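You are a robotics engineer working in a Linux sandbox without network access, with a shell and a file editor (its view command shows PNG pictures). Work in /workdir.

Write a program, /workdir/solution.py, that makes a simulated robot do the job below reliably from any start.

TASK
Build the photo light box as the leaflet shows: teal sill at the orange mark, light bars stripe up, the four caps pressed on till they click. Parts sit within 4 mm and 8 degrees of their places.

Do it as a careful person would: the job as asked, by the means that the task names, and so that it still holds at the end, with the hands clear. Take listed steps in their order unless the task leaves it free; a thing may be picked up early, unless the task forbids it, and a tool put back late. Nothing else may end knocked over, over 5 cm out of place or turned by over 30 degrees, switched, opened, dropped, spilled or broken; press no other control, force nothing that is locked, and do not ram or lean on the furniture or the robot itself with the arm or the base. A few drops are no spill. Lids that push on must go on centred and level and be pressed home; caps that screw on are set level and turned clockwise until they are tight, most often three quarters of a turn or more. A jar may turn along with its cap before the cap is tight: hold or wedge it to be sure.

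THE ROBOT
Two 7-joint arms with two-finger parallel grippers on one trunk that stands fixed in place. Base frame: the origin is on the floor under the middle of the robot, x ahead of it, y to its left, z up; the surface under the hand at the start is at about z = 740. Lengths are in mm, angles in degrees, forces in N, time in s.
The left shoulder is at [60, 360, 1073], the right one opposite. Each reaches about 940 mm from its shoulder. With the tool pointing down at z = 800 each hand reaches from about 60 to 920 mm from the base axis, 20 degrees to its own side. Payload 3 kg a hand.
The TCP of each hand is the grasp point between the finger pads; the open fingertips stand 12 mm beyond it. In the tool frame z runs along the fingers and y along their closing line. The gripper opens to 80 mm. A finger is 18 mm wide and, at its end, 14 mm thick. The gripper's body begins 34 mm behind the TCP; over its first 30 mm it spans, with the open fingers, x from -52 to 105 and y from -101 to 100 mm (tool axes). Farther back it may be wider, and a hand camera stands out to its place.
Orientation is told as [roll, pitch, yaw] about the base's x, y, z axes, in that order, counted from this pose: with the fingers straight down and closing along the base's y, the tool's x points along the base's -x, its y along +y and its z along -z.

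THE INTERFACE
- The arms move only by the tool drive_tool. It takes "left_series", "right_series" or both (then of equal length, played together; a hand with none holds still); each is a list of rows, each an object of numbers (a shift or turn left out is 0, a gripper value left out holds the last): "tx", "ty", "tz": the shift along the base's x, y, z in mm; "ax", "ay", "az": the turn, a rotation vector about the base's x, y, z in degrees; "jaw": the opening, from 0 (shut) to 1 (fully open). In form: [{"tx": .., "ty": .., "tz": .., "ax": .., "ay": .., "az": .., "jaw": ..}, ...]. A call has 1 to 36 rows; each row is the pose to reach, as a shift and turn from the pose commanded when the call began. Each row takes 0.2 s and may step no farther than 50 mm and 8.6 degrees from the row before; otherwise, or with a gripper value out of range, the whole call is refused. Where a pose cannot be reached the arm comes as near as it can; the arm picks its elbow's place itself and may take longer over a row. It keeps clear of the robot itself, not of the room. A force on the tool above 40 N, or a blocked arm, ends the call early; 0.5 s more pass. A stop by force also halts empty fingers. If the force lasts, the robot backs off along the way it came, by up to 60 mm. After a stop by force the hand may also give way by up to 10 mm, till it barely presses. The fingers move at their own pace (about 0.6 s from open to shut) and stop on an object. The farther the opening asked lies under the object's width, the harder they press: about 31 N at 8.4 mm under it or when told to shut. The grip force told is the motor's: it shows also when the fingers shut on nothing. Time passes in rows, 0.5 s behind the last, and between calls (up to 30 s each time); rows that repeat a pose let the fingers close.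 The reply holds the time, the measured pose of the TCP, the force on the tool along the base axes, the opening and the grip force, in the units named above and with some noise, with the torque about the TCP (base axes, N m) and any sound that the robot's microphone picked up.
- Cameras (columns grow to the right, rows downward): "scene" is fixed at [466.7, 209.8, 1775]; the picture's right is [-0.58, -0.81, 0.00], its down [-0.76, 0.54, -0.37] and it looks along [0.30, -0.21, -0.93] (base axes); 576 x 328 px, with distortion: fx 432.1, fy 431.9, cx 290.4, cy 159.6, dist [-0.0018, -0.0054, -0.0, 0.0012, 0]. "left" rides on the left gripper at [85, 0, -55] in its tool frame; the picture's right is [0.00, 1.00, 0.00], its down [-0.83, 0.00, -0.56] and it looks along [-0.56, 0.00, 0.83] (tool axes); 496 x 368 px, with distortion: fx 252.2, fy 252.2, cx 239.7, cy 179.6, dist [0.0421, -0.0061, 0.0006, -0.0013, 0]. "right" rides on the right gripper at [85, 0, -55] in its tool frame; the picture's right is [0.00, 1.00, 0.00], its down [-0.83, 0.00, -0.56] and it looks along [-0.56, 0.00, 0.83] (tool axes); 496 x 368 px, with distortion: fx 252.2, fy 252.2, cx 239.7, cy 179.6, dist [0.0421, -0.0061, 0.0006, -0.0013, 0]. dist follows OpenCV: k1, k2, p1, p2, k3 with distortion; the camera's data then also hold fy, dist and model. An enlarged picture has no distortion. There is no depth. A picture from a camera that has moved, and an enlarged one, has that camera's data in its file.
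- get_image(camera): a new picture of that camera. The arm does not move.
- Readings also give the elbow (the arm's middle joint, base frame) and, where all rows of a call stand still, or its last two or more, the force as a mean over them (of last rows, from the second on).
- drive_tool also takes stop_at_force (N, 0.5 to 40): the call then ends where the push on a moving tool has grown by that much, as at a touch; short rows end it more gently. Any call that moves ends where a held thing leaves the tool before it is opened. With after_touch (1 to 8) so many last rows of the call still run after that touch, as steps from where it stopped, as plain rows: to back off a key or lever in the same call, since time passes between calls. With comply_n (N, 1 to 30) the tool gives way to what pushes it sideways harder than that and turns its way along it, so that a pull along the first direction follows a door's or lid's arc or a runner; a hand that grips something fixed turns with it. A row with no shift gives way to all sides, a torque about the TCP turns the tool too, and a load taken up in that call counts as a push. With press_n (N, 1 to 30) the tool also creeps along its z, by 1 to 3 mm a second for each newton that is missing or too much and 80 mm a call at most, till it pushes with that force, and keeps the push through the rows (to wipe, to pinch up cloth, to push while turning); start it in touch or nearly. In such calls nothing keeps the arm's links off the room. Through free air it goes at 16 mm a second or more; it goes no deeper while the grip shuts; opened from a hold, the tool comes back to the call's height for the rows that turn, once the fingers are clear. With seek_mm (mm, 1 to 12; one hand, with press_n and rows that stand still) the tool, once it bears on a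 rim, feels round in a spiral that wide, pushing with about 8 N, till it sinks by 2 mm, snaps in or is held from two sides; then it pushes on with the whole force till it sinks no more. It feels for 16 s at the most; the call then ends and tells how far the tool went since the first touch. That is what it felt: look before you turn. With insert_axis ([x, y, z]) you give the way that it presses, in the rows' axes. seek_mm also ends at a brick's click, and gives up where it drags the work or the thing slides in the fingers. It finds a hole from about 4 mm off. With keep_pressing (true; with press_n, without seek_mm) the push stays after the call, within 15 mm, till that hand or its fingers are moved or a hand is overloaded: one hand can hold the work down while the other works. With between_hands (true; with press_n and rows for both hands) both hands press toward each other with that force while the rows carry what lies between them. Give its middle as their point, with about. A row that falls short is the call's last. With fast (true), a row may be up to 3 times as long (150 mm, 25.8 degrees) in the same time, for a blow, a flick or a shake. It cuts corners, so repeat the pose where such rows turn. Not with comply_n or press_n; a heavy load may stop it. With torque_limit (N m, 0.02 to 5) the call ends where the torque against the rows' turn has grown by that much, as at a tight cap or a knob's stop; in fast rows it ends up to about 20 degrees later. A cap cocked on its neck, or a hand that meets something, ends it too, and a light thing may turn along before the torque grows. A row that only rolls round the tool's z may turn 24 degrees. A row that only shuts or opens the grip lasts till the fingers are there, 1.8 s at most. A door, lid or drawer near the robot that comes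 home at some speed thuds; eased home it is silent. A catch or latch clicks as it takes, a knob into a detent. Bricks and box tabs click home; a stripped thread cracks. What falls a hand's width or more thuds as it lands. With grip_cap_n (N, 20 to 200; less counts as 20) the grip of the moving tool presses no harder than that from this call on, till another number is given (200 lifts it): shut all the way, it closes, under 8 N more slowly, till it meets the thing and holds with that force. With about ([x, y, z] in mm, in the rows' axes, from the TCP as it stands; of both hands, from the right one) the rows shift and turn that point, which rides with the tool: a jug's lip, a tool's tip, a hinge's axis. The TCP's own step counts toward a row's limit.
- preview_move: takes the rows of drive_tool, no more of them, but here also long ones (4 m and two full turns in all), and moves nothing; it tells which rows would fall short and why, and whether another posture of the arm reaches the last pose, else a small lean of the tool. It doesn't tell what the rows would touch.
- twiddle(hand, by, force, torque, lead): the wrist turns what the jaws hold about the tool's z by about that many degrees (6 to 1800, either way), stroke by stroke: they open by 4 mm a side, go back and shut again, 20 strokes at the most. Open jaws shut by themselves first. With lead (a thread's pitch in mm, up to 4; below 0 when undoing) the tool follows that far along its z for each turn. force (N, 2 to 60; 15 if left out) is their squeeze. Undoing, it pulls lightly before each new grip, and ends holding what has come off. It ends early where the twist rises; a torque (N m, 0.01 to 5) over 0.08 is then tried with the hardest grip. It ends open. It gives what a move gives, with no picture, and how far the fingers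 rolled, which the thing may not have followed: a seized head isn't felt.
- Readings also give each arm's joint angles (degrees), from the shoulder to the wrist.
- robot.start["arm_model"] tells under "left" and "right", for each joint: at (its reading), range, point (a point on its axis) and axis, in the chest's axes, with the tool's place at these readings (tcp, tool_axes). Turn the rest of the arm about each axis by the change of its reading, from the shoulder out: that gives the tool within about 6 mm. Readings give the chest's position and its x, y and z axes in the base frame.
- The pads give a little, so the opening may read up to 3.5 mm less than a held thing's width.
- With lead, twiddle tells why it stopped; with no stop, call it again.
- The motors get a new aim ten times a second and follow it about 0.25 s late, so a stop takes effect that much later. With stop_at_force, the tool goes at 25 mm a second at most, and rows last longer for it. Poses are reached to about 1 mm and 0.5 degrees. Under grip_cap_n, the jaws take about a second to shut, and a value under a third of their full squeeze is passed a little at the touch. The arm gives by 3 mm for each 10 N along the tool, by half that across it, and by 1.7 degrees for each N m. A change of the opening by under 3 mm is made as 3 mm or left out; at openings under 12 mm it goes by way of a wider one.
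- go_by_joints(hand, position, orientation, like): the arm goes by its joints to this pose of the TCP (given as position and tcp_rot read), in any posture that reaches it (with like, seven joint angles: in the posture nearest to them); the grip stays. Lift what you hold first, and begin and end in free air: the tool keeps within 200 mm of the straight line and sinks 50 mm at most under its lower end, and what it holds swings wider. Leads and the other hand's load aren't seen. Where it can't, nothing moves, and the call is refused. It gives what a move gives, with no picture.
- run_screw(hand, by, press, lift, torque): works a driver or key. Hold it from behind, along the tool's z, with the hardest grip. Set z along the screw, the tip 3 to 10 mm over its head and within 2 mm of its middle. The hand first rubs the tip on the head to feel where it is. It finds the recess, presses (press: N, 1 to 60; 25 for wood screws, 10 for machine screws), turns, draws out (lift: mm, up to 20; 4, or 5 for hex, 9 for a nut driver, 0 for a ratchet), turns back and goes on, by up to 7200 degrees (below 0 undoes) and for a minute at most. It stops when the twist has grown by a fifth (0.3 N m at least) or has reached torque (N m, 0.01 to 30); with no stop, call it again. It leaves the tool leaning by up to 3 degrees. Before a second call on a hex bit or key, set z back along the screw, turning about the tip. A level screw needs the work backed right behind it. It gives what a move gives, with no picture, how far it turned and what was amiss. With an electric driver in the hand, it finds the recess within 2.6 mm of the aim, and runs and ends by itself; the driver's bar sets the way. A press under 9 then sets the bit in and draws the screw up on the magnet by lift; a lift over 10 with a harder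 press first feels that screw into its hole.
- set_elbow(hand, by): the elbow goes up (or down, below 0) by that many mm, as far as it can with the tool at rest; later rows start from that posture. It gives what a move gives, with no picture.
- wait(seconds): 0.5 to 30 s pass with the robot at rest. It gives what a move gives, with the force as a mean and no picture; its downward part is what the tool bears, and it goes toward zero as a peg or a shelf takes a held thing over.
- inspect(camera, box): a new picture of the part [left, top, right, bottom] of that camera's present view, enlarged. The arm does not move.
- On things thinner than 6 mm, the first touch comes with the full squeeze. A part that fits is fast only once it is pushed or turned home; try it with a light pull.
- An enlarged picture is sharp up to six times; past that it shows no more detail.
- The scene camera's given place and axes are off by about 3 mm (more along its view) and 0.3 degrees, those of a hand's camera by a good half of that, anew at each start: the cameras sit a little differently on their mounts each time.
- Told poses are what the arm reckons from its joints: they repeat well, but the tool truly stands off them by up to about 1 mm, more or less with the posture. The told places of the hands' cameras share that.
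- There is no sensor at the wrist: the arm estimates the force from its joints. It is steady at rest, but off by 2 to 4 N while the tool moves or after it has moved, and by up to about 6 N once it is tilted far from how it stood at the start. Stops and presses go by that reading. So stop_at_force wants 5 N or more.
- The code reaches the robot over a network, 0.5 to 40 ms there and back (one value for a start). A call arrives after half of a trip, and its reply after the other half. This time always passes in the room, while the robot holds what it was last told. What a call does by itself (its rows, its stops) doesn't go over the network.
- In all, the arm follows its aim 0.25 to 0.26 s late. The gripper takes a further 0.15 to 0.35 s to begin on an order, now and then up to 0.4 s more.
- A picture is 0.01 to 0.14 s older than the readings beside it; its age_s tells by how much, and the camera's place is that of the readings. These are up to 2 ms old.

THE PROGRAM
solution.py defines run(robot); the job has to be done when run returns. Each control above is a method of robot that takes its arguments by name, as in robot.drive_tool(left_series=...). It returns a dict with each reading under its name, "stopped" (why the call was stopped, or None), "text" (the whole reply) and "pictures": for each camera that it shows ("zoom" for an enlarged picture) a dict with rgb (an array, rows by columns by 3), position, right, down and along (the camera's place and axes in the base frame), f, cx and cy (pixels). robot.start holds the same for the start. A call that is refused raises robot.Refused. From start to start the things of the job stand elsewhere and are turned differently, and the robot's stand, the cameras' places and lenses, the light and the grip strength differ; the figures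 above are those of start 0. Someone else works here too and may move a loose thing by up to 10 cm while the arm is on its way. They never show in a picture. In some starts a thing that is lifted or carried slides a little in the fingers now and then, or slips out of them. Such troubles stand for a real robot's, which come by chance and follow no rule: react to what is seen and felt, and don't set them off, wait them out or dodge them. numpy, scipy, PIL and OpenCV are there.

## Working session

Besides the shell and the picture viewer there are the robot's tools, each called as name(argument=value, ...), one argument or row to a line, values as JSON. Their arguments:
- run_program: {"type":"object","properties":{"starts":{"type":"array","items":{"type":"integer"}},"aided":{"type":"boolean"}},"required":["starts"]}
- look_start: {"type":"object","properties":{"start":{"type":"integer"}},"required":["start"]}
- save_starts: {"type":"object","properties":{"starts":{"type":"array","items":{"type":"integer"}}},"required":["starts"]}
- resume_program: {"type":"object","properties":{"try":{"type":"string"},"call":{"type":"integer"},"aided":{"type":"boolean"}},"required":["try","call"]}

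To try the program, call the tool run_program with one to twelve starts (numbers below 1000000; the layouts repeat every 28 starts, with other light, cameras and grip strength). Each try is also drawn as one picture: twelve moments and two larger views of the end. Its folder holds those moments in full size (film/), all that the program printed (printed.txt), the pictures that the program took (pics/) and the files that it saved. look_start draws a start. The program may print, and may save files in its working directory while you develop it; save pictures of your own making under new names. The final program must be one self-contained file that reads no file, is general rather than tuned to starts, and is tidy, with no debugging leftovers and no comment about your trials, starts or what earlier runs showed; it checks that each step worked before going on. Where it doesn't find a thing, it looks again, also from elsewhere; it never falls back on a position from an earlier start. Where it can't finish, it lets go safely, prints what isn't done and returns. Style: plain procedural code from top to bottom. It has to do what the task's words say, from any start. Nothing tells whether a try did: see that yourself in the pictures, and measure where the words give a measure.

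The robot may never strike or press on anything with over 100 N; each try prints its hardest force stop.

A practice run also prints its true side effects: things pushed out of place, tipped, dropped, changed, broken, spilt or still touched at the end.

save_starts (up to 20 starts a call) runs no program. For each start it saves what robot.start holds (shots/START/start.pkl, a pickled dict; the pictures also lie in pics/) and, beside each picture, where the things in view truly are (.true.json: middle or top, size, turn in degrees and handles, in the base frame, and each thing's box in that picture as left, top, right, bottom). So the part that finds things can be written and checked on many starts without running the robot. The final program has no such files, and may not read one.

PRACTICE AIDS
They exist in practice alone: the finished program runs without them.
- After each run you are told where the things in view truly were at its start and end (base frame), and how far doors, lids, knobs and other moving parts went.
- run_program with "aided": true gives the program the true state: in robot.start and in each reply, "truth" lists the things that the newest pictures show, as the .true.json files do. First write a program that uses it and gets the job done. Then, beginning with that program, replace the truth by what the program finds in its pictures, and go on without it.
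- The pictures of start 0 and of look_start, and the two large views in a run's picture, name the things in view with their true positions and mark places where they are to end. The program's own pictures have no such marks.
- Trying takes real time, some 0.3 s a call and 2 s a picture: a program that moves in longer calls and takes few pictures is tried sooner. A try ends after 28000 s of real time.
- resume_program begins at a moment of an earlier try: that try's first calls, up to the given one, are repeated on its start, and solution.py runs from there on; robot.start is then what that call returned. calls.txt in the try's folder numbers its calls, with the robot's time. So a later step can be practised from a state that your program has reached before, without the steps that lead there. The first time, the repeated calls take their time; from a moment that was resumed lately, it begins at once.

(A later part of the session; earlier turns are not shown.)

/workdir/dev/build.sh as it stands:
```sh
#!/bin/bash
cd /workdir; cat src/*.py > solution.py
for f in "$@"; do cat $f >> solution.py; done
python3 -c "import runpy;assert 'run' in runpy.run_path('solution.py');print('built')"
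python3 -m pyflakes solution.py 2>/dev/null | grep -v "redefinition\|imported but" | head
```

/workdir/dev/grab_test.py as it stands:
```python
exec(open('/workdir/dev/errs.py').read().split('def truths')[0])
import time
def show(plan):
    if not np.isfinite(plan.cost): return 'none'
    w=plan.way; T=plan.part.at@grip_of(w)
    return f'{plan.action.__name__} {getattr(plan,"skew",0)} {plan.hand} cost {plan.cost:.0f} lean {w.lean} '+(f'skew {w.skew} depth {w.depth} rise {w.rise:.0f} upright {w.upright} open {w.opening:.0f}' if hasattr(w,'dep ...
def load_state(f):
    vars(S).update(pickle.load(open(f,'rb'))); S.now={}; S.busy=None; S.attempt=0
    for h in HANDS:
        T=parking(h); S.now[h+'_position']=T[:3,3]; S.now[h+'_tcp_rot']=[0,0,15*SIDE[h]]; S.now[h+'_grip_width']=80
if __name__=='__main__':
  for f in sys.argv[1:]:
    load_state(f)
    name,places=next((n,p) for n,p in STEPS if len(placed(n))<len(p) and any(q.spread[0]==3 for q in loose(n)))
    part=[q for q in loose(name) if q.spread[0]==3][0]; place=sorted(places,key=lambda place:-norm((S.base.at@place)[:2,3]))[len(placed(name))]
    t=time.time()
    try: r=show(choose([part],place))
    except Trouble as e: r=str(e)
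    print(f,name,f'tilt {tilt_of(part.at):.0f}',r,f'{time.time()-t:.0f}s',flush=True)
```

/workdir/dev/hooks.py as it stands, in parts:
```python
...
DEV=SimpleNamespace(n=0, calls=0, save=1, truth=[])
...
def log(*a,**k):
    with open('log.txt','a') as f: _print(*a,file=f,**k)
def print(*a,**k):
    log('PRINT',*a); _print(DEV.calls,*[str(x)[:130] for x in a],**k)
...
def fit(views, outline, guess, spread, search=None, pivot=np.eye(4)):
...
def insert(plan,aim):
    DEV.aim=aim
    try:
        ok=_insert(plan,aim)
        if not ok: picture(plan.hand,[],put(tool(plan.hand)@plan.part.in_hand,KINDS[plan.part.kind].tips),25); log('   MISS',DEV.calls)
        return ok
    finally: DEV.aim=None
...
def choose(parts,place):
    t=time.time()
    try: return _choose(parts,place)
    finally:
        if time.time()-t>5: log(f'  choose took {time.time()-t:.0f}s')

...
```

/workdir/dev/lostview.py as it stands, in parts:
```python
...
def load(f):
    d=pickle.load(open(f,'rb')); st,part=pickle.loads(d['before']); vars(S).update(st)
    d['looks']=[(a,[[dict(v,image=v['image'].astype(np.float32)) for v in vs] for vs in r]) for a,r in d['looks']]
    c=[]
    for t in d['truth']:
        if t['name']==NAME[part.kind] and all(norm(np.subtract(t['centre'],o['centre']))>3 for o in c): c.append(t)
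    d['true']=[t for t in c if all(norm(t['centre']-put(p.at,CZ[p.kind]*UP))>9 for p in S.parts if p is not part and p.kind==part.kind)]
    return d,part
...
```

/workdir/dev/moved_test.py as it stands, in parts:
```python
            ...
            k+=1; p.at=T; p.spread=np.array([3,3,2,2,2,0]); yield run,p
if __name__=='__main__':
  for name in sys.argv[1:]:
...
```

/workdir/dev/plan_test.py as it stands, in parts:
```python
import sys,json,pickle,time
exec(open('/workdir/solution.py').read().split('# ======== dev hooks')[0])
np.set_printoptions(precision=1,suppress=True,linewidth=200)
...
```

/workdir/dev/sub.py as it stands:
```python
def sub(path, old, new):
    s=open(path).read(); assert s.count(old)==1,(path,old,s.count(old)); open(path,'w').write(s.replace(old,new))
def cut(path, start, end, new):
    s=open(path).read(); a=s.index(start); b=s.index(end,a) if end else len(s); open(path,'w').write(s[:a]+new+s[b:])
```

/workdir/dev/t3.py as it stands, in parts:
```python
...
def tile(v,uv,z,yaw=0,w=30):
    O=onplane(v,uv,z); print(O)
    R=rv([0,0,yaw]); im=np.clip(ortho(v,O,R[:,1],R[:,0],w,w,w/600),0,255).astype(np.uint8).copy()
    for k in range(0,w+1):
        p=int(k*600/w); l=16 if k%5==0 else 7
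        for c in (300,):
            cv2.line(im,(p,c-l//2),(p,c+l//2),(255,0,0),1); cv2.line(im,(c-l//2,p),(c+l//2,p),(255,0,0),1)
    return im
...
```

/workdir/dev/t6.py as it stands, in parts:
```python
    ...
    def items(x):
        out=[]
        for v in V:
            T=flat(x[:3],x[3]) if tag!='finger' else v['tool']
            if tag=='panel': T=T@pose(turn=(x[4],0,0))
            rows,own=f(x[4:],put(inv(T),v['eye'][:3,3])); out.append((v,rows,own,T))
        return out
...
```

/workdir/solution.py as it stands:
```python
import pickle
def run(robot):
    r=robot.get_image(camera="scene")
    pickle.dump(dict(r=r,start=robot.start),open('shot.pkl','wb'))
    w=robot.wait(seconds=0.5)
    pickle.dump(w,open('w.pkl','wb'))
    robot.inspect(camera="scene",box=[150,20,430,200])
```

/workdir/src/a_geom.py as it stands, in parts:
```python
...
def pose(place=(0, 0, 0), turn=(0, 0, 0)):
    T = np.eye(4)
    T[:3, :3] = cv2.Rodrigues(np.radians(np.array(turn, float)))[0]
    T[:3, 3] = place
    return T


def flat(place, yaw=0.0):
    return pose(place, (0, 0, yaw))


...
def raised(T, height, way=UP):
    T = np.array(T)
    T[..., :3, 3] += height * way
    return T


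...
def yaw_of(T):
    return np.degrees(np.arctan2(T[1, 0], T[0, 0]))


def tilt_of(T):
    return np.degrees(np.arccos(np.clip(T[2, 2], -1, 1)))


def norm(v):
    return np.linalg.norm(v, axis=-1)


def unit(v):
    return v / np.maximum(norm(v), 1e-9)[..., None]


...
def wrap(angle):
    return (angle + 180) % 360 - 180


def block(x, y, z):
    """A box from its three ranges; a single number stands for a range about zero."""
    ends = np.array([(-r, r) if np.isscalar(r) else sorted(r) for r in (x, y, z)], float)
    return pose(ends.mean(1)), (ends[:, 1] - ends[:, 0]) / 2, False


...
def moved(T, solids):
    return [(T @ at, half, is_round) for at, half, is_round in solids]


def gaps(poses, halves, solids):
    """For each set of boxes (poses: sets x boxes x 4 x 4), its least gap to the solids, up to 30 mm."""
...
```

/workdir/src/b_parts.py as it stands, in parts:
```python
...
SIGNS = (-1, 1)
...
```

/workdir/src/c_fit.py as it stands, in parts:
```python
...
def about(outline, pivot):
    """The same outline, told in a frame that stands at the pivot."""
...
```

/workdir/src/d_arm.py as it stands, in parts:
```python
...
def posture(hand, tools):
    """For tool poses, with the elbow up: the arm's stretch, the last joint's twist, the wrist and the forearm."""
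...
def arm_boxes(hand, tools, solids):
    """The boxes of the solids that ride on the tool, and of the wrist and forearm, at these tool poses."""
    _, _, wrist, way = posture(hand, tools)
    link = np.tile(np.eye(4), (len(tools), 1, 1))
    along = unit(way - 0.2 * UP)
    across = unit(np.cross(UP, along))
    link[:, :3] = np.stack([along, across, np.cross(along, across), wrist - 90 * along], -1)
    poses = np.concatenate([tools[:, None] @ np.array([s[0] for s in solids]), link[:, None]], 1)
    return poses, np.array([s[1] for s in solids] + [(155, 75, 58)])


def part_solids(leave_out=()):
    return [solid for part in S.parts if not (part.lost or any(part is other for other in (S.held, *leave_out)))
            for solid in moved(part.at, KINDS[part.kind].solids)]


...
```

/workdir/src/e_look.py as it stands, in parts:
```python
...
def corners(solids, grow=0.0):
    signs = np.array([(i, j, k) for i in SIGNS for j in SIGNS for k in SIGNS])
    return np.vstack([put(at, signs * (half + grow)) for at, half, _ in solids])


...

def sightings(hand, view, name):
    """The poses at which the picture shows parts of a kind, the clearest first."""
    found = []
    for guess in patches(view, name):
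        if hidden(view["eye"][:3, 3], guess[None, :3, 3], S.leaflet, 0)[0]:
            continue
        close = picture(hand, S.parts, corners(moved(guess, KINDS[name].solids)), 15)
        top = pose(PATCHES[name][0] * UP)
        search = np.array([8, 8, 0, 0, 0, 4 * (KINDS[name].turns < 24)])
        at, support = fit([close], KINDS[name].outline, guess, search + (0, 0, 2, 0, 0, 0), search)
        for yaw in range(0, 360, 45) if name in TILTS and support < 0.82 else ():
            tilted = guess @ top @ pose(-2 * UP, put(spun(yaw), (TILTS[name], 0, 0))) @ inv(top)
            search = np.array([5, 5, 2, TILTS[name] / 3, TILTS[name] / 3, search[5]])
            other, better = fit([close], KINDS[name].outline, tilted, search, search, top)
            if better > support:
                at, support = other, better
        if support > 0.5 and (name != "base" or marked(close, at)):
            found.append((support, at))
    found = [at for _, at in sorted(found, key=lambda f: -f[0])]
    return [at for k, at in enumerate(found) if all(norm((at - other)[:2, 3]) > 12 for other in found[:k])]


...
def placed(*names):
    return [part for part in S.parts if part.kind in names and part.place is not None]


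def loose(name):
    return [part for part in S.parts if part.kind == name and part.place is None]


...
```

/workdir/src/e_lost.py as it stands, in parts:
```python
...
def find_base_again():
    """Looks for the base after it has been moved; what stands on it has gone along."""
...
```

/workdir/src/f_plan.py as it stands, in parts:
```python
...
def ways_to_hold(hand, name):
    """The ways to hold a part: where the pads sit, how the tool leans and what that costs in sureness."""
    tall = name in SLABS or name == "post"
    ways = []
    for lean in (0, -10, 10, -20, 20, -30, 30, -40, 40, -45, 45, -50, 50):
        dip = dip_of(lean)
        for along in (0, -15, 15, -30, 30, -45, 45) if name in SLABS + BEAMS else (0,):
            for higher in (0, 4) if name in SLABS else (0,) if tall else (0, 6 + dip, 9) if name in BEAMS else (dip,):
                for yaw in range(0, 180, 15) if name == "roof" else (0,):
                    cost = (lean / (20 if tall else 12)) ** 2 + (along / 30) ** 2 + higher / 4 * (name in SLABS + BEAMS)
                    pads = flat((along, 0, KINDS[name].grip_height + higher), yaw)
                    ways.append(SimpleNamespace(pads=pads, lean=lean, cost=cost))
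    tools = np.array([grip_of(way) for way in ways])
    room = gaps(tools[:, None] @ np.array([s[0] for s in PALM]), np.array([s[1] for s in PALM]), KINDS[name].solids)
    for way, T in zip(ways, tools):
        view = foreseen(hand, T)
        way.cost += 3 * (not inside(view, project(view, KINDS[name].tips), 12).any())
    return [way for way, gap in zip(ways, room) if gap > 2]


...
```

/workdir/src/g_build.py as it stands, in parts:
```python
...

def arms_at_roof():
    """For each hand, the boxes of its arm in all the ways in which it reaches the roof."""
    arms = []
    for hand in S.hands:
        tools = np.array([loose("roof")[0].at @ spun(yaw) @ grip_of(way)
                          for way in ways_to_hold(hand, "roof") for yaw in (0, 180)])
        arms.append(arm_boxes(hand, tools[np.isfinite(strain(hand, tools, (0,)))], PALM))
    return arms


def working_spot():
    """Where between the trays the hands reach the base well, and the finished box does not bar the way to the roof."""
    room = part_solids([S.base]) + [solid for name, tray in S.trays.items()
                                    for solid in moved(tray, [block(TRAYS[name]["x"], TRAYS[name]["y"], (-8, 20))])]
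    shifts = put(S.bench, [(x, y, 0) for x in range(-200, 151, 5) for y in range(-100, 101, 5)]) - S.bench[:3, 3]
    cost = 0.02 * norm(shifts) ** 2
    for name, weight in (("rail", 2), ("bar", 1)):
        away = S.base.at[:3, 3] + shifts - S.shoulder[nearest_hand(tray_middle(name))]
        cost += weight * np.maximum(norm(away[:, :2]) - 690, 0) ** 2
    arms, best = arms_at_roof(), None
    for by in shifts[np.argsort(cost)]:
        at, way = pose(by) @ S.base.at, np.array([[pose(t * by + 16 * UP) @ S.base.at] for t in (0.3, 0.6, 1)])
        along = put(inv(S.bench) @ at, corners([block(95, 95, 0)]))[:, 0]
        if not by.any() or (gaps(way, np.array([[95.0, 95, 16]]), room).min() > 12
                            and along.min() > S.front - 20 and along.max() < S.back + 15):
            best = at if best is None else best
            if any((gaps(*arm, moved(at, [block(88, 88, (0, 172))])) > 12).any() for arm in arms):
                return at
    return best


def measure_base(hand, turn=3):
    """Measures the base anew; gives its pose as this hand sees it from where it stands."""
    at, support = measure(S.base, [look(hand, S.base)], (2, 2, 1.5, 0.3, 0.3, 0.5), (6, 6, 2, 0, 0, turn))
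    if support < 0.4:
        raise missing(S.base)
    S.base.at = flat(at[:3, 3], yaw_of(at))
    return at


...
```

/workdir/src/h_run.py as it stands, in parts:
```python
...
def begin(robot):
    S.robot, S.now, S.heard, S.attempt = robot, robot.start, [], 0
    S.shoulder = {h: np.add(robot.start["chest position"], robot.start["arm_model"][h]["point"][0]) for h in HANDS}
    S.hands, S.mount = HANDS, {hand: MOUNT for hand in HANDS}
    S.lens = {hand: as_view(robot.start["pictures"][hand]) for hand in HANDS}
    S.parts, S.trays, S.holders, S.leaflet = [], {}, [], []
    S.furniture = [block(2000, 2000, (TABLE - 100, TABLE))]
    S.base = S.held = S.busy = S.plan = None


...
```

View /workdir/runs/041_start173/film.png

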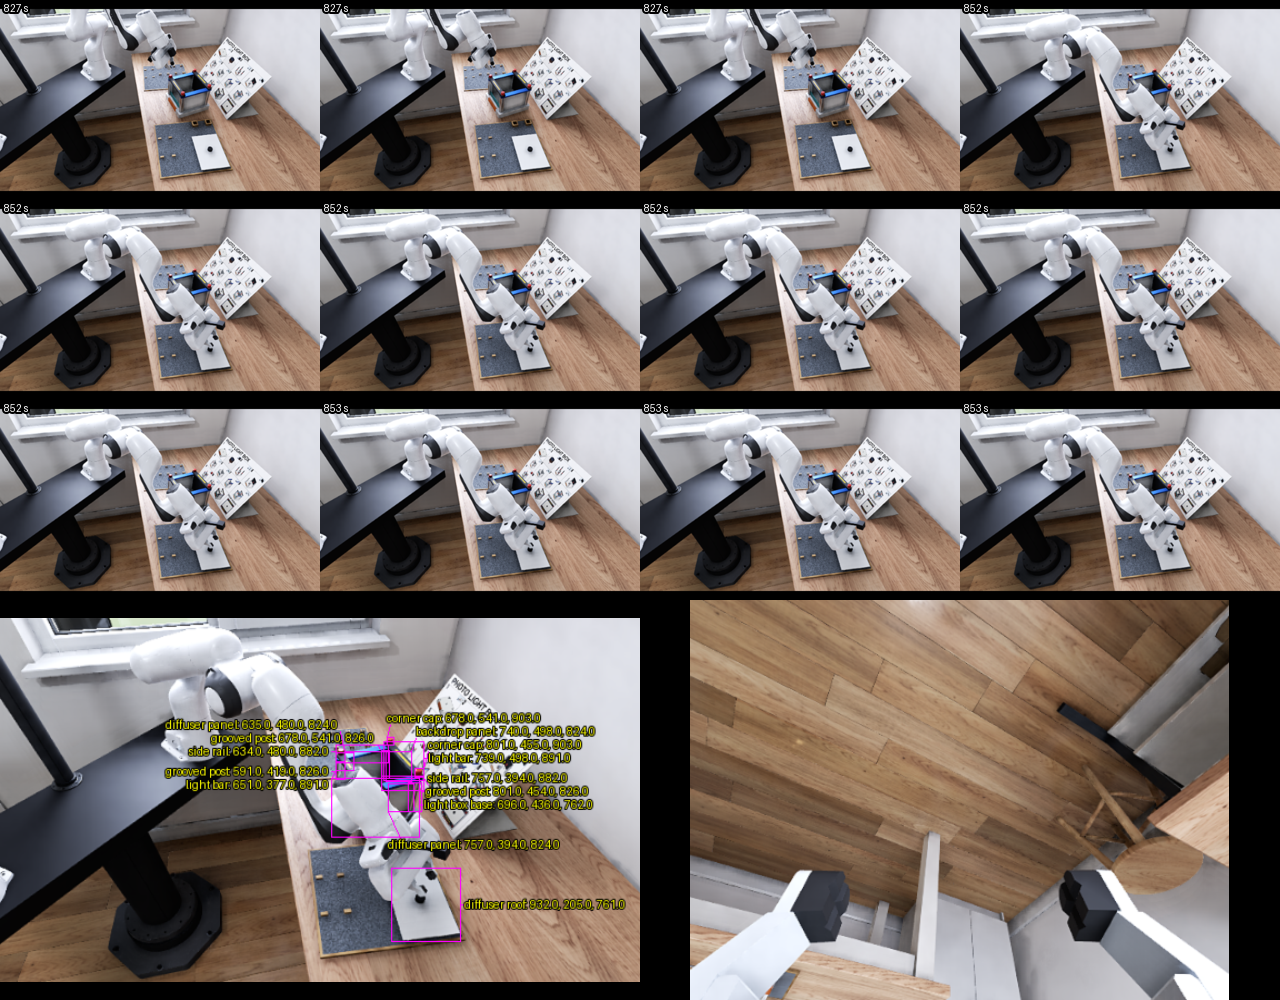

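```bash
cd /workdir && python3 - <<'E'
import glob,re,numpy as np,ast
rows={}
for d in sorted(glob.glob('runs/0[23][0-9]_start*')):
    n=int(d.split('/')[1][:3])
    if n not in (22,24,25,26,27,28,36,39): continue
    try: L=open(d+'/joints.txt').read().split('\n'); log=open(d+'/log.txt').read()
    except: continue
    if 'FORCED' in log: continue
    js=[]
    for l in L:
        m=re.findall(r'\[[^\]]*\]',l)
        if len(m)>=3:
            p=ast.literal_eval(m[0]); j=ast.literal_eval(m[2]); js.append(p+j)
    if not js: continue
    js=np.array(js); s=int(d.split('start')[1])
    big=[(m[0],int(m[2]),float(m[1])) for m in re.findall(r'PLAN (\w+) \w+ ([\d.]+) (-?\d+) ',log) if abs(int(m[2]))>=30]
    rows.setdefault(s%28,[]).append((d[5:],js[:,8].min(),big))
for k in sorted(rows): print(k,*rows[k][-1])
E
```

```text
0 039_start168 11.6 []
1 022_start29 17.9 []
2 028_start58 41.0 []
4 027_start32 42.0 []
5 039_start173 -8.7 [('cap', -30, 13.5), ('roof', 50, 26.9), ('roof', 50, 27.3), ('roof', 50, 29.0), ('roof', 50, 41.5), ('roof', 50, 45.3), ('roof', 50, 35.1), ('roof', 50, 60.3), ('roof', 50, 64.2), ('roof', 50, 74.5), ('roof', 50, 69.3), ('roof', 50, 38.5), ('roof', 50, 40.3)]
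6 039_start174 1.3 [('post', -30, 2.4), ('post', -30, 2.5)]
7 039_start175 20.4 []
8 036_start120 7.6 [('post', -30, 2.4)]
9 036_start121 18.2 [('post', -30, 3.0)]
10 036_start122 -8.5 []
11 036_start123 7.6 [('post', -30, 2.8)]
12 036_start124 16.7 []
13 036_start125 -0.2 []
14 036_start126 9.0 []
15 036_start127 17.3 []
16 036_start128 16.2 [('post', -30, 2.5)]
17 036_start129 20.6 []
18 039_start186 7.8 [('post', -30, 2.5)]
19 039_start187 15.5 []
```

```bash
cd /workdir && dev/build.sh >/dev/null && cat > dev/wrist_err.py <<'E'
import glob,re,ast,pickle,runpy,numpy as np
G=runpy.run_path('/workdir/solution.py'); globals().update({k:v for k,v in G.items() if not k.startswith('__')})
d=pickle.load(open(glob.glob('/workdir/shots/*/start.pkl')[0],'rb')); M=d['arm_model']; chest=np.array(d['chest position'])
S.shoulder={h:chest+M[h]['point'][0] for h in HANDS}
def fk(h,q):
    m=M[h]; T=np.eye(4); pts=[]
    for k in range(7):
        p=np.array(m['point'][k]); a=unit(np.array(m['axis'][k]))
        pts.append(put(T,p)+chest)
        T=T@pose(p,a*(q[k]-m['at'][k]))@pose(-p)
    return pts,put(T,m['tcp'])+chest
if __name__=='__main__':
  out=[]
  for dd in sorted(glob.glob('/workdir/runs/03[69]_start*')+glob.glob('/workdir/runs/040*')):
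    for l in open(dd+'/joints.txt'):
        m=re.findall(r'\[[^\]]*\]',l)
        if len(m)<3: continue
        p,r,q=[ast.literal_eval(x) for x in m[:3]]
        h=min(HANDS,key=lambda h:norm(fk(h,q)[1]-p)); pts,tcp=fk(h,q)
        if norm(tcp-p)>25: continue
        T=pose(p); T[:3,:3]=Rotation.from_euler('xyz',r,degrees=True).as_matrix(); T=T@DOWN
        span,tw,w,way=posture(h,T[None])
        e=pts[4]-w[0]; side=unit(np.cross(UP,way[0]))
        out.append((float(way[0]@T[:3,2]),q[5],q[4],e@side*SIDE[h],e[2],norm(e),q[2],180-tilt_of(T),p[2]))
  out=np.array(out); np.save('/tmp/we.npy',out)
  for lo,hi in ((-1,0),(0,.2),(.2,.4),(.4,.5),(.5,.6),(.6,.7),(.7,.8),(.8,.9),(.9,1)):
    s=out[(out[:,0]>=lo)&(out[:,0]<hi)]
    if len(s): print(lo,hi,len(s),'j6',np.percentile(s[:,1],(5,50,95)).round(),'side',np.percentile(s[:,3],(1,10,50,90,99)).round(),'z',np.percentile(s[:,4],(1,50,99)).round(),'j5',np.percentile(abs(s[:,2]),(50,90,99)).round())
E
python3 dev/wrist_err.py
```

```text
-1 0 4860 j6 [45. 62. 77.] side [-45.  -4.   4.  13.  22.] z [-3.  0.  2.] j5 [ 6. 18. 47.]
0 0.2 2009 j6 [25. 43. 59.] side [-21.  -8.   1.  15.  27.] z [-5.  0.  3.] j5 [ 7. 21. 33.]
0.2 0.4 511 j6 [16. 26. 48.] side [-31. -13.   1.  14.  30.] z [-4.  0.  4.] j5 [10. 29. 49.]
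0.4 0.5 75 j6 [-2. 17. 36.] side [-24.  -7.   2.  18.  70.] z [-19.   0.  20.] j5 [34. 51. 56.]
0.5 0.6 103 j6 [-8. 28. 50.] side [-68. -67.  -6.  29.  32.] z [-3.  4. 13.] j5 [23. 90. 91.]
0.6 0.7 11 j6 [-8.  1. 22.] side [-3. -3. 15. 18. 19.] z [-46.  -0.   4.] j5 [ 9. 10. 25.]
0.7 0.8 51 j6 [-33. -31.  14.] side [-63. -47. -19.  12.  20.] z [-135. -115.   16.] j5 [  3.  32. 137.]
0.8 0.9 2 j6 [-9. -4.  1.] side [ 0.  5. 27. 49. 54.] z [ 1.  8. 15.] j5 [19. 31. 34.]
0.9 1 9 j6 [-11.   1.   2.] side [-7. -7. 55. 56. 56.] z [-2. 14. 15.] j5 [34. 35. 35.]
```

```bash
cd /workdir && cp -r src dev/src_bak5 && python3 - <<'E'
import sys; sys.path.insert(0,'dev')
from sub import *
sub('src/d_arm.py','''    """The boxes of the solids that ride on the tool, and of the wrist and forearm, at these tool poses."""
    _, _, wrist, way = posture(hand, tools)
    link = np.tile(np.eye(4), (len(tools), 1, 1))
    along = unit(way - 0.2 * UP)
    across = unit(np.cross(UP, along))
    link[:, :3] = np.stack([along, across, np.cross(along, across), wrist - 90 * along], -1)
    poses = np.concatenate([tools[:, None] @ np.array([s[0] for s in solids]), link[:, None]], 1)
    return poses, np.array([s[1] for s in solids] + [(155, 75, 58)])
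''','''    """The boxes of the solids that ride on the tool, and of the wrist and forearm, at these tool poses.

    The straighter the wrist is, the farther it may swing out to either side.
    """
    _, _, wrist, way = posture(hand, tools)
    link = np.tile(np.eye(4), (len(tools), 1, 1))
    along = unit(way - 0.2 * UP)
    across = unit(np.cross(UP, along))
    link[:, :3] = np.stack([along, across, np.cross(along, across), wrist - 90 * along], -1)
    swing = across * np.clip(110 * (dot(way, tools[:, :3, 2]) - 0.3), 0, 50)
    links = np.stack([raised(link, s, swing) for s in SIGNS], 1)
    poses = np.concatenate([tools[:, None] @ np.array([s[0] for s in solids]), links], 1)
    return poses, np.array([s[1] for s in solids] + [(155, 75, 58)] * 2)
''')
sub('src/f_plan.py','''    for lean in (0, -10, 10, -20, 20, -30, 30, -40, 40, -45, 45, -50, 50):
''','''    for lean in (0, -10, 10, -20, 20, -30, 30) + (-40, 40, -45, 45, -50, 50) * (name != "roof"):
''')
E
dev/build.sh; cat dev/drag_test.py; sed -n 1,169p src/b_parts.py
```

```text
built
exec(open('/workdir/dev/grab_test.py').read().split("if __name__")[0])
for f in sys.argv[1:]:
    load_state(f)
    name,places=next((n,p) for n,p in STEPS if len(placed(n))<len(p) and any(q.spread[0]==3 for q in loose(n)))
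    part=[q for q in loose(name) if q.spread[0]==3][0]; part.lost=False; place=sorted(places,key=lambda place:-norm((S.base.at@place)[:2,3]))[-1]
    t=time.time()
    try:
        p=choose([part],place); r=f'drag {p.hand} by {p.by} open {p.opening} tilt {180-tilt_of(p.tool):.0f} cost {p.cost:.1f}' if p.action is drag else show(p)
    except Trouble as e: r=str(e)
    print(f[-28:],name,f'tilt {tilt_of(part.at):.0f}',r,f'{time.time()-t:.0f}s',flush=True)
# ---------------------------------------------------------------- the kit
# Each part has its origin in the middle of its underside, z up and x along its length. An outline gives,
# for an eye in that frame, rows of (edge point, edge direction) and the solids that may hide them.

TABLE = 740.0
FELT = TABLE + 8
DECK = 32.0             # the top of the base
PITCH = 75.0            # from the middle of the base to a socket, along each side
SHOULDER = 131.7        # the length of a post without its pin
POST_LENGTH = 159.0
SOCKET_DEPTH = 26.0
POST_TOP = DECK - SOCKET_DEPTH + SHOULDER
SIGNS = (-1, 1)


def line(a, b, count):
    a, b = np.array(a, float), np.array(b, float)
    return np.c_[a + (b - a) * (np.arange(count)[:, None] + 0.5) / count, np.tile(unit(b - a), (count, 1))]


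def rectangle(x, y, z, counts, trim, middle=(0, 0)):
    rows = np.vstack([line((trim - x, s * y, z), (x - trim, s * y, z), counts[0]) for s in SIGNS]
                     + [line((s * x, trim - y, z), (s * x, y - trim, z), counts[1]) for s in SIGNS])
    return rows + np.r_[middle, 0, 0, 0, 0]


def ring(radius, z, count, x=0.0):
    t = np.arange(count) * 2 * np.pi / count
    return np.c_[x + radius * np.cos(t), radius * np.sin(t), np.full(count, z), -np.sin(t), np.cos(t), 0 * t]


def flanks(radius, z, count, eye):
    """The two lines along which the eye sees an upright cylinder end."""
    angles = np.arctan2(eye[1], eye[0]) + np.arccos(radius / max(norm(eye[:2]), radius)) * np.array(SIGNS)
    return np.vstack([line((x, y, z[0]), (x, y, z[1]), count)
                      for x, y in zip(radius * np.cos(angles), radius * np.sin(angles))])


def all_round(rows):
    return np.vstack([np.c_[put(T, rows[:, :3]), put(T, rows[:, 3:])]
                      for T in (spun(yaw) for yaw in (0, 90, 180, 270))])


def fixed(rows, solids=()):
    return lambda eye: (np.vstack(rows), solids)


def facing(rim, eye):
    """Which points of a rectangle about the origin lie over a side that the eye sees."""
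    return dot(rim[:, :2] * (1 - np.abs(rim[:, 3:5])), eye[:2] - rim[:, :2])[:, 0] > 0


SOCKET_EDGES = rectangle(9.5, 9.5, DECK, (8, 8), 1.2, (PITCH, PITCH))
BASE_EDGES = [all_round(SOCKET_EDGES), line((-87.1, -48, DECK), (-87.1, 48, DECK), 20),
              *(line((-93.5, s * 49.75, DECK), (-88, s * 49.75, DECK), 3) for s in SIGNS)]
POST_EDGES = all_round(np.vstack(
    [line((9, 9, 3), (9, 9, SHOULDER - 2), 30), line((4.5, -1.8, SHOULDER), (4.5, 1.8, SHOULDER), 3)]
    + [rows for s in SIGNS for rows in (line((9, s * 2.3, 3), (9, s * 2.3, SHOULDER - 2), 16),
                                        line((9, s * 2.8, SHOULDER), (9, s * 8.5, SHOULDER), 5),
                                        line((5, s * 2.3, SHOULDER), (8.5, s * 2.3, SHOULDER), 3),
                                        line((9, s * 2.8, 0), (9, s * 8.5, 0), 6))]))
POST_BODY = [block((i * 2.3, i * 9), (j * 2.3, j * 9), (0, SHOULDER)) for i in SIGNS for j in SIGNS] + [
    block(4.5, 4.5, (0, SHOULDER)), drum(4, (SHOULDER, POST_LENGTH - 2.3))]


def base_outline(eye):
    rim = rectangle(95, 95, DECK, (36, 36), 9)
    return np.vstack(BASE_EDGES + [rim[~facing(rim, eye)]]), ()


def pin_outline(eye):
    return np.vstack([ring(1.75, POST_LENGTH, 8), ring(4, POST_LENGTH - 2.3, 20),
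                      flanks(4, (SHOULDER + 2, POST_LENGTH - 3), 9, eye)]), POST_BODY


def post_outline(eye):
    return np.vstack([POST_EDGES, pin_outline(eye)[0]]), POST_BODY


def round_outline(radius, top_radius, foot, rim, top, hole=4.5):
    return lambda eye: (np.vstack([ring(top_radius, top, 36), ring(radius, rim, 36), ring(radius, foot, 36),
                                   ring(hole, foot, 24), flanks(radius, (foot + 1, rim - 1), 6, eye)]),
                        [drum(radius, (foot, rim))])


def slab_outline(height):
    return fixed([rectangle(69.45, 1.5, z, (24, 30), 0.4) for z in (0, height)]
                 + [line((i * 69.45, j * 1.5, 1), (i * 69.45, j * 1.5, height - 1), 14) for i in SIGNS for j in SIGNS],
                 [block(69.45, 1.5, (0, height))])


def beam_outline(height, above=(), below=()):
    """The edges of the face that the eye sees, with the marks on it; from the side, also the other face's near edge."""
    def outline(eye):
        z, marks = (height, above) if eye[2] > height / 2 else (0, below)
        rows = [rectangle(87, 11, z, (36, 8), 4), ring(4.7, z, 20, PITCH), ring(4.7, z, 20, -PITCH), *marks]
        if abs(eye[1]) > 1.5 * abs(eye[2]):
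            rows.append(line((-83, 11 * np.sign(eye[1]), height - z), (83, 11 * np.sign(eye[1]), height - z), 36))
        return np.vstack(rows), ()
    return outline


def plinth_outline(eye):
    rows = [ring(24, 22, 48), ring(26, 22, 48), ring(27, 0, 48), flanks(27, (1, 20), 6, eye)]
    return np.vstack(rows), [drum(26.8, (0, 21))]


def roof_outline(eye):
    rows, knob = round_outline(11, 9.1, 14, 23.7, 26)(eye)
    rim = rectangle(84, 62, 8, (30, 24), 2)
    rim[facing(rim, eye), 2] = 5
    return np.vstack([rim, rows[36:]]), knob


def kind(outline, solids, width, grip_height, turns, rest, tips):
    """width and grip_height: where the pads take it; turns: how many turns about z look alike;
    rest: its height on the tray; tips: its points that have to meet something."""
    return SimpleNamespace(outline=outline, solids=solids, width=width, grip_height=grip_height, turns=turns,
                           rest=rest, tips=np.array(tips, float))


MIDDLE, ENDS, HOLES = [(0, 0, 0)], [(-69.5, 0, 0), (69.5, 0, 0)], [(-PITCH, 0, 0), (PITCH, 0, 0)]
KINDS = dict(
    base=kind(base_outline, [block(95, 95, (0, DECK)), drum(5, (DECK, 44))], 10, 42, 1, TABLE, MIDDLE),
    plinth=kind(plinth_outline, [drum(27, (0, 22))], 54, 15, 24, FELT, MIDDLE),
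    post=kind(post_outline, [block(9, 9, (0, SHOULDER)), drum(4, (SHOULDER, POST_LENGTH))], 18, 125, 4, FELT, MIDDLE),
    backdrop=kind(slab_outline(105), [block(69.5, 1.5, (0, 105))], 3, 95, 2, FELT, ENDS),
    diffuser=kind(slab_outline(105), [block(69.5, 1.5, (0, 105))], 3, 95, 2, FELT, ENDS),
    sill=kind(slab_outline(28), [block(69.5, 1.5, (0, 28))], 3, 19, 2, FELT, ENDS),
    rail=kind(beam_outline(8), [block(87, 11, (0, 8))], 22, 4, 2, FELT + 8, HOLES),
    bar=kind(beam_outline(10, [rectangle(40.1, 3, 10, (16, 4), 0.7)], [rectangle(58, 6, 0, (20, 4), 0.7)]),
             [block(87, 11, (0, 10))], 22, 5, 2, FELT + 8, HOLES),
    cap=kind(round_outline(9, 7, 0.2, 12, 14), [drum(9, (0, 14))], 18, 10, 24, FELT, MIDDLE),
    roof=kind(roof_outline, [block(84, 62, (5, 8)), drum(11, (8, 26))], 22, 20, 2, FELT,
              [(-84, 0, 0), (84, 0, 0)]))
SLABS = ("backdrop", "diffuser", "sill")
BEAMS = ("rail", "bar")

# The two trays, each named for the parts in its first two rests. x runs from the first rest to the back.
TRAYS = dict(
    rail=dict(x=(-20, 290), y=(-173, 107), loose=dict(plinth=1),
              holds=[("rail", 0, 0), ("rail", 52, 0), ("sill", 100.4, 21), ("diffuser", 150.4, 21),
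                     ("diffuser", 205.4, 21), ("backdrop", 260.4, 21), ("post", 190, -146), ("post", 260, -146)]),
    bar=dict(x=(-20, 290), y=(-140, 140), loose=dict(cap=4, roof=1),
             holds=[("bar", 0, 0), ("bar", 52, 0), ("post", 190, 112), ("post", 260, 112)]))


def holder_solids(name):
    if name == "post":
        return [block(15, 15, (0, 17))]
    if name in SLABS:
        return [block((s * 38, s * 53), 8, (0, 11)) for s in SIGNS]
    return [block((s * 38, s * 54), 10, (0, 8)) for s in SIGNS]


# The leaflet's steps: each kind of part and its places. The base's x runs from the orange mark to the back.
CORNERS = [(i * PITCH, j * PITCH) for i in SIGNS for j in SIGNS]
STEPS = [("plinth", [flat((0, 0, DECK))]),
         ("post", [flat((x, y, DECK - SOCKET_DEPTH)) for x, y in CORNERS]),
         ("backdrop", [flat((PITCH, 0, DECK), 90)]),
         ("diffuser", [flat((0, s * PITCH, DECK)) for s in SIGNS]),
         ("sill", [flat((-PITCH, 0, DECK), 90)]),
         ("rail", [flat((0, s * PITCH, POST_TOP)) for s in SIGNS]),
         ("bar", [flat((s * PITCH, 0, POST_TOP + 8), 90) for s in SIGNS]),
         ("cap", [flat((x, y, POST_TOP + 18)) for x, y in CORNERS]),
         ("roof", [flat((0, 0, POST_TOP + 3), 90)])]
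LATEST = dict(plinth="backdrop", backdrop="rail", diffuser="rail")     # the step before which such a part has to be in
```

```bash
cd /workdir && python3 - <<'E'
import sys; sys.path.insert(0,'dev')
from sub import *
cut('src/g_build.py','def arms_at_roof():','def working_spot','')
sub('src/g_build.py','''    """Where between the trays the hands reach the base well, and the finished box does not bar the way to the roof."""''','''    """Where between the trays the hands reach the base well."""''')
cut('src/g_build.py','    arms, best = arms_at_roof(), None\n','def measure_base','''    for by in shifts[np.argsort(cost)]:
        at, way = pose(by) @ S.base.at, np.array([[pose(t * by + 16 * UP) @ S.base.at] for t in (0.3, 0.6, 1)])
        along = put(inv(S.bench) @ at, corners([block(95, 95, 0)]))[:, 0]
        if not by.any() or (gaps(way, np.array([[95.0, 95, 16]]), room).min() > 12
                            and along.min() > S.front - 20 and along.max() < S.back + 15):
            return at
    return S.base.at


''')
E
dev/build.sh; cat > dev/roof_test.py <<'E'
exec(open('/workdir/dev/grab_test.py').read().split("if __name__")[0])
import glob
for d in sys.argv[1:]:
    fs=sorted(glob.glob(d+'/state_*.pkl'),key=lambda f:int(f.split('_')[-1][:-4]))
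    for f in fs[::-1]:
        load_state(f)
        if len(placed('cap'))==4 and loose('roof') and not loose('roof')[0].lost: break
    if '173' in d:
        load_state(fs[0]); S.base.at=flat((649,391,740),-40); w=working_spot(); print(w[:3,3])
        load_state(f); w=flat(w[:3,3],yaw_of(S.base.at))
        for p in placed(*KINDS): p.at=w@inv(S.base.at)@p.at
        S.base.at=w
    t=time.time(); part=loose('roof')[0]
    try:
        p=choose([part],STEPS[-1][1][0]); r=f'drag {p.hand} by {p.by} open {p.opening} tilt {180-tilt_of(p.tool):.0f} cost {p.cost:.1f}' if p.action is drag else show(p)
        if p.action is drag:
            part.at=pose(0.9*p.by)@part.at; r+=' then '+show(choose([part],STEPS[-1][1][0]))
    except Trouble as e: r=str(e)
    print(f[-28:],r,f'{time.time()-t:.0f}s',flush=True)
E
OMP_NUM_THREADS=1 python3 dev/roof_test.py runs/039_* runs/036_*
```

```text
built
s/039_start168/state_832.pkl fetch 0 right cost 0 lean 0  tooltilt 0 0s
[649. 391. 740.]
s/039_start173/state_678.pkl drag left by [-75.2 -27.4   0. ] open 80 tilt 36 cost 5.1 then fetch 0 left cost 3 lean -10  tooltilt 10 1s
s/039_start174/state_784.pkl fetch 0 right cost 1 lean -10  tooltilt 10 0s
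s/039_start175/state_676.pkl fetch 0 right cost 0 lean 0  tooltilt 0 0s
s/039_start186/state_800.pkl fetch 0 right cost 1 lean -10  tooltilt 11 0s
s/039_start187/state_676.pkl fetch 0 right cost 1 lean 0  tooltilt 4 0s
s/036_start120/state_594.pkl fetch 0 right cost 1 lean -10  tooltilt 10 0s
s/036_start121/state_600.pkl fetch 0 right cost 0 lean 0  tooltilt 4 0s
s/036_start122/state_641.pkl fetch 0 right cost 0 lean 0  tooltilt 0 0s
s/036_start123/state_650.pkl fetch 0 right cost 0 lean 0  tooltilt 0 0s
s/036_start124/state_588.pkl fetch 0 right cost 0 lean 0  tooltilt 0 0s
s/036_start125/state_907.pkl fetch 0 right cost 0 lean 0  tooltilt 0 0s
s/036_start126/state_620.pkl fetch 0 right cost 0 lean 0  tooltilt 0 0s
s/036_start127/state_689.pkl fetch 0 right cost 0 lean 0  tooltilt 0 0s
s/036_start128/state_601.pkl fetch 0 right cost 0 lean 0  tooltilt 0 0s
s/036_start129/state_593.pkl fetch 0 right cost 0 lean 0  tooltilt 3 0s
```

```bash
cd /workdir && grep -l "heard:.*pop" runs/*/log.txt; grep -h "heard" runs/03*/log.txt | sed 's/.*heard://' | sort | uniq -c; python3 - <<'E'
import sys; sys.path.insert(0,'dev')
from sub import *
sub('src/e_look.py','''def sightings(hand, view, name):
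    """The poses at which the picture shows parts of a kind, the clearest first."""
    found = []
''','''def box_outline(eye):
    """The edges of the base and of all that has been put on it."""
    pieces = [(KINDS[part.kind], part.place) for part in placed(*KINDS)] + [(KINDS["base"], np.eye(4))]
    return (np.vstack([about(piece.outline, inv(at))(eye)[0] for piece, at in pieces]),
            [solid for piece, at in pieces for solid in moved(at, piece.solids)])


def sightings(hand, view, name):
    """The poses at which the picture shows parts of a kind, the clearest first."""
    found, outline = [], box_outline if name == "base" else KINDS[name].outline
''')
sub('src/e_look.py','fit([close], KINDS[name].outline, guess, search + ','fit([close], outline, guess, search + ')
sub('src/e_look.py','fit([close], KINDS[name].outline, tilted,','fit([close], outline, tilted,')
E
cat > dev/x10.py <<'E'
DEV.save=1
_install2=install
def install(name,place):
    _install2(name,place)
    if len(placed(name))==len(dict(STEPS)[name]) and name in('post','diffuser','sill','bar','cap'):
        before=S.base.at; log('BASETEST',name)
        try: find_base_again(); log('BASEFOUND',name,(S.base.at-before)[:3,3],wrap(yaw_of(S.base.at)-yaw_of(before)))
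        except Trouble as t: log('BASEFAIL',name)
E
dev/build.sh dev/hooks.py dev/x10.py
```

```text
runs/031_start89/log.txt
runs/040_start173/log.txt
      1  pop
    100  snap
     21  thud
      1  thud, thud, thud
built
```

run_program(
  starts=[201,202,206],
  aided=true,
)

```text
start 201: the program ran to its end; ended at 971 s after 819 calls; force stops 0; side effects: none; picture: runs/042_start201/film.png
truly, at the start (base frame, mm): light box base middle [649.0, 391.0, 762.0], turned -40.0 degrees; show plinth middle [500.0, 494.0, 759.0], turned -50.0 degrees; grooved post middle [623.0, 580.0, 827.0], turned -50.0 degrees; grooved post middle [863.0, 352.0, 827.0], turned -50.0 degrees; grooved post middle [569.0, 536.0, 827.0], turned -50.0 degrees; grooved post middle [810.0, 307.0, 827.0], turned -50.0 degrees; backdrop panel middle [518.0, 710.0, 800.0], turned -50.0 degrees; diffuser panel middle [476.0, 675.0, 800.0], turned -50.0 degrees; diffuser panel middle [433.0, 640.0, 800.0], turned -50.0 degrees; front sill middle [393.0, 607.0, 762.0], turned -50.0 degrees; side rail middle [370.0, 560.0, 760.0], turned -50.0 degrees; light bar middle [777.0, 133.0, 761.0], turned -50.0 degrees; side rail middle [329.0, 527.0, 760.0], turned -50.0 degrees; light bar middle [737.0, 99.0, 761.0], turned -50.0 degrees; diffuser roof middle [932.0, 205.0, 761.0], turned -50.0 degrees; corner cap middle [798.0, 246.0, 755.0], turned -46.0 degrees
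truly, at the end (base frame, mm): light box base middle [649.0, 391.0, 762.0], turned -40.0 degrees; grooved post middle [755.0, 400.0, 825.0], turned -130.0 degrees; grooved post middle [544.0, 383.0, 825.0], turned -130.0 degrees; grooved post middle [658.0, 286.0, 825.0], turned -130.0 degrees; diffuser panel middle [593.0, 440.0, 824.0], turned 50.0 degrees; diffuser panel middle [707.0, 343.0, 824.0], turned 50.0 degrees; front sill middle [601.0, 334.0, 786.0], turned -40.0 degrees; side rail middle [592.0, 440.0, 882.0], turned 49.0 degrees; light bar middle [601.0, 334.0, 891.0], turned -40.0 degrees; side rail middle [707.0, 343.0, 882.0], turned 50.0 degrees; light bar middle [698.0, 449.0, 891.0], turned -40.0 degrees; diffuser roof middle [650.0, 391.0, 894.0], turned -40.0 degrees; corner cap middle [755.0, 400.0, 903.0], turned -29.0 degrees; corner cap middle [641.0, 497.0, 903.0], turned -71.0 degrees; corner cap middle [658.0, 286.0, 903.0], turned 150.0 degrees; corner cap middle [544.0, 383.0, 903.0], turned -81.0 degrees
815 The light box is built.

start 202: the program ran to its end; ended at 1025 s after 867 calls; force stops 0; side effects: none; picture: runs/042_start202/film.png
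truly, at the start (base frame, mm): light box base middle [745.0, -36.0, 762.0], turned 82.0 degrees; show plinth middle [746.0, 156.0, 759.0], turned -93.0 degrees; grooved post middle [895.0, 136.0, 827.0], turned -93.0 degrees; grooved post middle [905.0, -198.0, 827.0], turned -90.0 degrees; grooved post middle [825.0, 140.0, 827.0], turned -93.0 degrees; grooved post middle [835.0, -198.0, 827.0], turned -90.0 degrees; backdrop panel middle [906.0, 303.0, 800.0], turned -93.0 degrees; diffuser panel middle [852.0, 306.0, 800.0], turned -93.0 degrees; diffuser panel middle [797.0, 309.0, 800.0], turned -93.0 degrees; front sill middle [745.0, 312.0, 762.0], turned -93.0 degrees; side rail middle [695.0, 294.0, 760.0], turned -93.0 degrees; light bar middle [697.0, -310.0, 761.0], turned -90.0 degrees; side rail middle [643.0, 296.0, 760.0], turned -93.0 degrees; light bar middle [645.0, -310.0, 761.0], turned -90.0 degrees; diffuser roof middle [862.0, -355.0, 761.0], turned -90.0 degrees; corner cap middle [792.0, -197.0, 755.0], turned 179.0 degrees
truly, at the end (base frame, mm): light box base middle [697.0, -2.0, 762.0], turned 81.0 degrees; show plinth middle [697.0, -2.0, 783.0], turned -125.0 degrees; grooved post middle [612.0, -64.0, 826.0], turned -99.0 degrees; grooved post middle [635.0, 84.0, 825.0], turned -9.0 degrees; grooved post middle [783.0, 61.0, 826.0], turned -99.0 degrees; grooved post middle [760.0, -88.0, 826.0], turned -99.0 degrees; backdrop panel middle [623.0, 10.0, 824.0], turned -99.0 degrees; diffuser panel middle [686.0, -76.0, 824.0], turned -9.0 degrees; diffuser panel middle [709.0, 72.0, 824.0], turned -9.0 degrees; front sill middle [771.0, -13.0, 786.0], turned 81.0 degrees; side rail middle [685.0, -76.0, 882.0], turned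 -9.0 degrees; light bar middle [623.0, 10.0, 891.0], turned -99.0 degrees; side rail middle [709.0, 72.0, 882.0], turned -9.0 degrees; light bar middle [771.0, -14.0, 891.0], turned -99.0 degrees; diffuser roof middle [697.0, -1.0, 894.0], turned -99.0 degrees; corner cap middle [635.0, 84.0, 903.0], turned -133.0 degrees
612 Trying again: the cap is not where it was.
863 The light box is built.

start 206: the program ran to its end; ended at 1224 s after 966 calls; force stops 0; side effects: none; picture: runs/042_start206/film.png
truly, at the start (base frame, mm): light box base middle [690.0, 19.0, 762.0], turned -94.0 degrees; show plinth middle [563.0, 235.0, 758.0], turned 74.0 degrees; grooved post middle [844.0, 193.0, 827.0], turned -96.0 degrees; grooved post middle [838.0, -160.0, 827.0], turned -87.0 degrees; grooved post middle [774.0, 201.0, 827.0], turned -96.0 degrees; grooved post middle [768.0, -163.0, 827.0], turned -87.0 degrees; backdrop panel middle [864.0, 359.0, 800.0], turned -96.0 degrees; diffuser panel middle [809.0, 365.0, 800.0], turned -96.0 degrees; diffuser panel middle [754.0, 371.0, 800.0], turned -96.0 degrees; front sill middle [702.0, 376.0, 762.0], turned -96.0 degrees; side rail middle [652.0, 361.0, 760.0], turned -96.0 degrees; light bar middle [636.0, -282.0, 761.0], turned -87.0 degrees; side rail middle [601.0, 366.0, 760.0], turned -96.0 degrees; light bar middle [584.0, -285.0, 761.0], turned -87.0 degrees; diffuser roof middle [803.0, -319.0, 761.0], turned -87.0 degrees; corner cap middle [703.0, -211.0, 755.0], turned -22.0 degrees
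truly, at the end (base frame, mm): light box base middle [650.0, 1.0, 762.0], turned -94.0 degrees; show plinth middle [650.0, 1.0, 783.0], turned 38.0 degrees; grooved post middle [581.0, 82.0, 825.0], turned -94.0 degrees; grooved post middle [569.0, -68.0, 825.0], turned -94.0 degrees; grooved post middle [730.0, 71.0, 825.0], turned -94.0 degrees; grooved post middle [719.0, -79.0, 825.0], turned -94.0 degrees; backdrop panel middle [934.0, 349.0, 746.0], turned -95.0 degrees; diffuser panel middle [788.0, 344.0, 763.0], turned -87.0 degrees; diffuser panel middle [656.0, 76.0, 824.0], turned 176.0 degrees; front sill middle [702.0, 371.0, 762.0], turned -97.0 degrees; side rail middle [652.0, 357.0, 760.0], turned -96.0 degrees; light bar middle [636.0, -282.0, 761.0], turned -87.0 degrees; side rail middle [600.0, 363.0, 760.0], turned -96.0 degrees; light bar middle [584.0, -285.0, 761.0], turned -87.0 degrees; diffuser roof middle [803.0, -319.0, 761.0], turned -87.0 degrees; corner cap middle [703.0, -211.0, 755.0], turned -22.0 degrees
273 Trying again: the backdrop slipped out of the fingers.
429 Trying again: the diffuser slipped out of the fingers.
478 Trying again: the diffuser is not where it was.
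527 Trying again: the diffuser is not where it was.
575 Trying again: the diffuser is not where it was.
625 Trying again: the diffuser is not where it was.
674 Trying again: the diffuser is not where it was.
722 Trying again: the diffuser is not where it was.
770 Trying again: the diffuser is not where it was.
818 Trying again: the diffuser is not where it was.
866 Trying again: the diffuser is not where it was.
914 Trying again: the diffuser is not where it was.
962 Trying again: the diffuser is not where it was.
962 Stopped, as the diffuser is not where it was. Not yet in place: backdrop, diffuser, sill, rail, bar, cap, roof.
```

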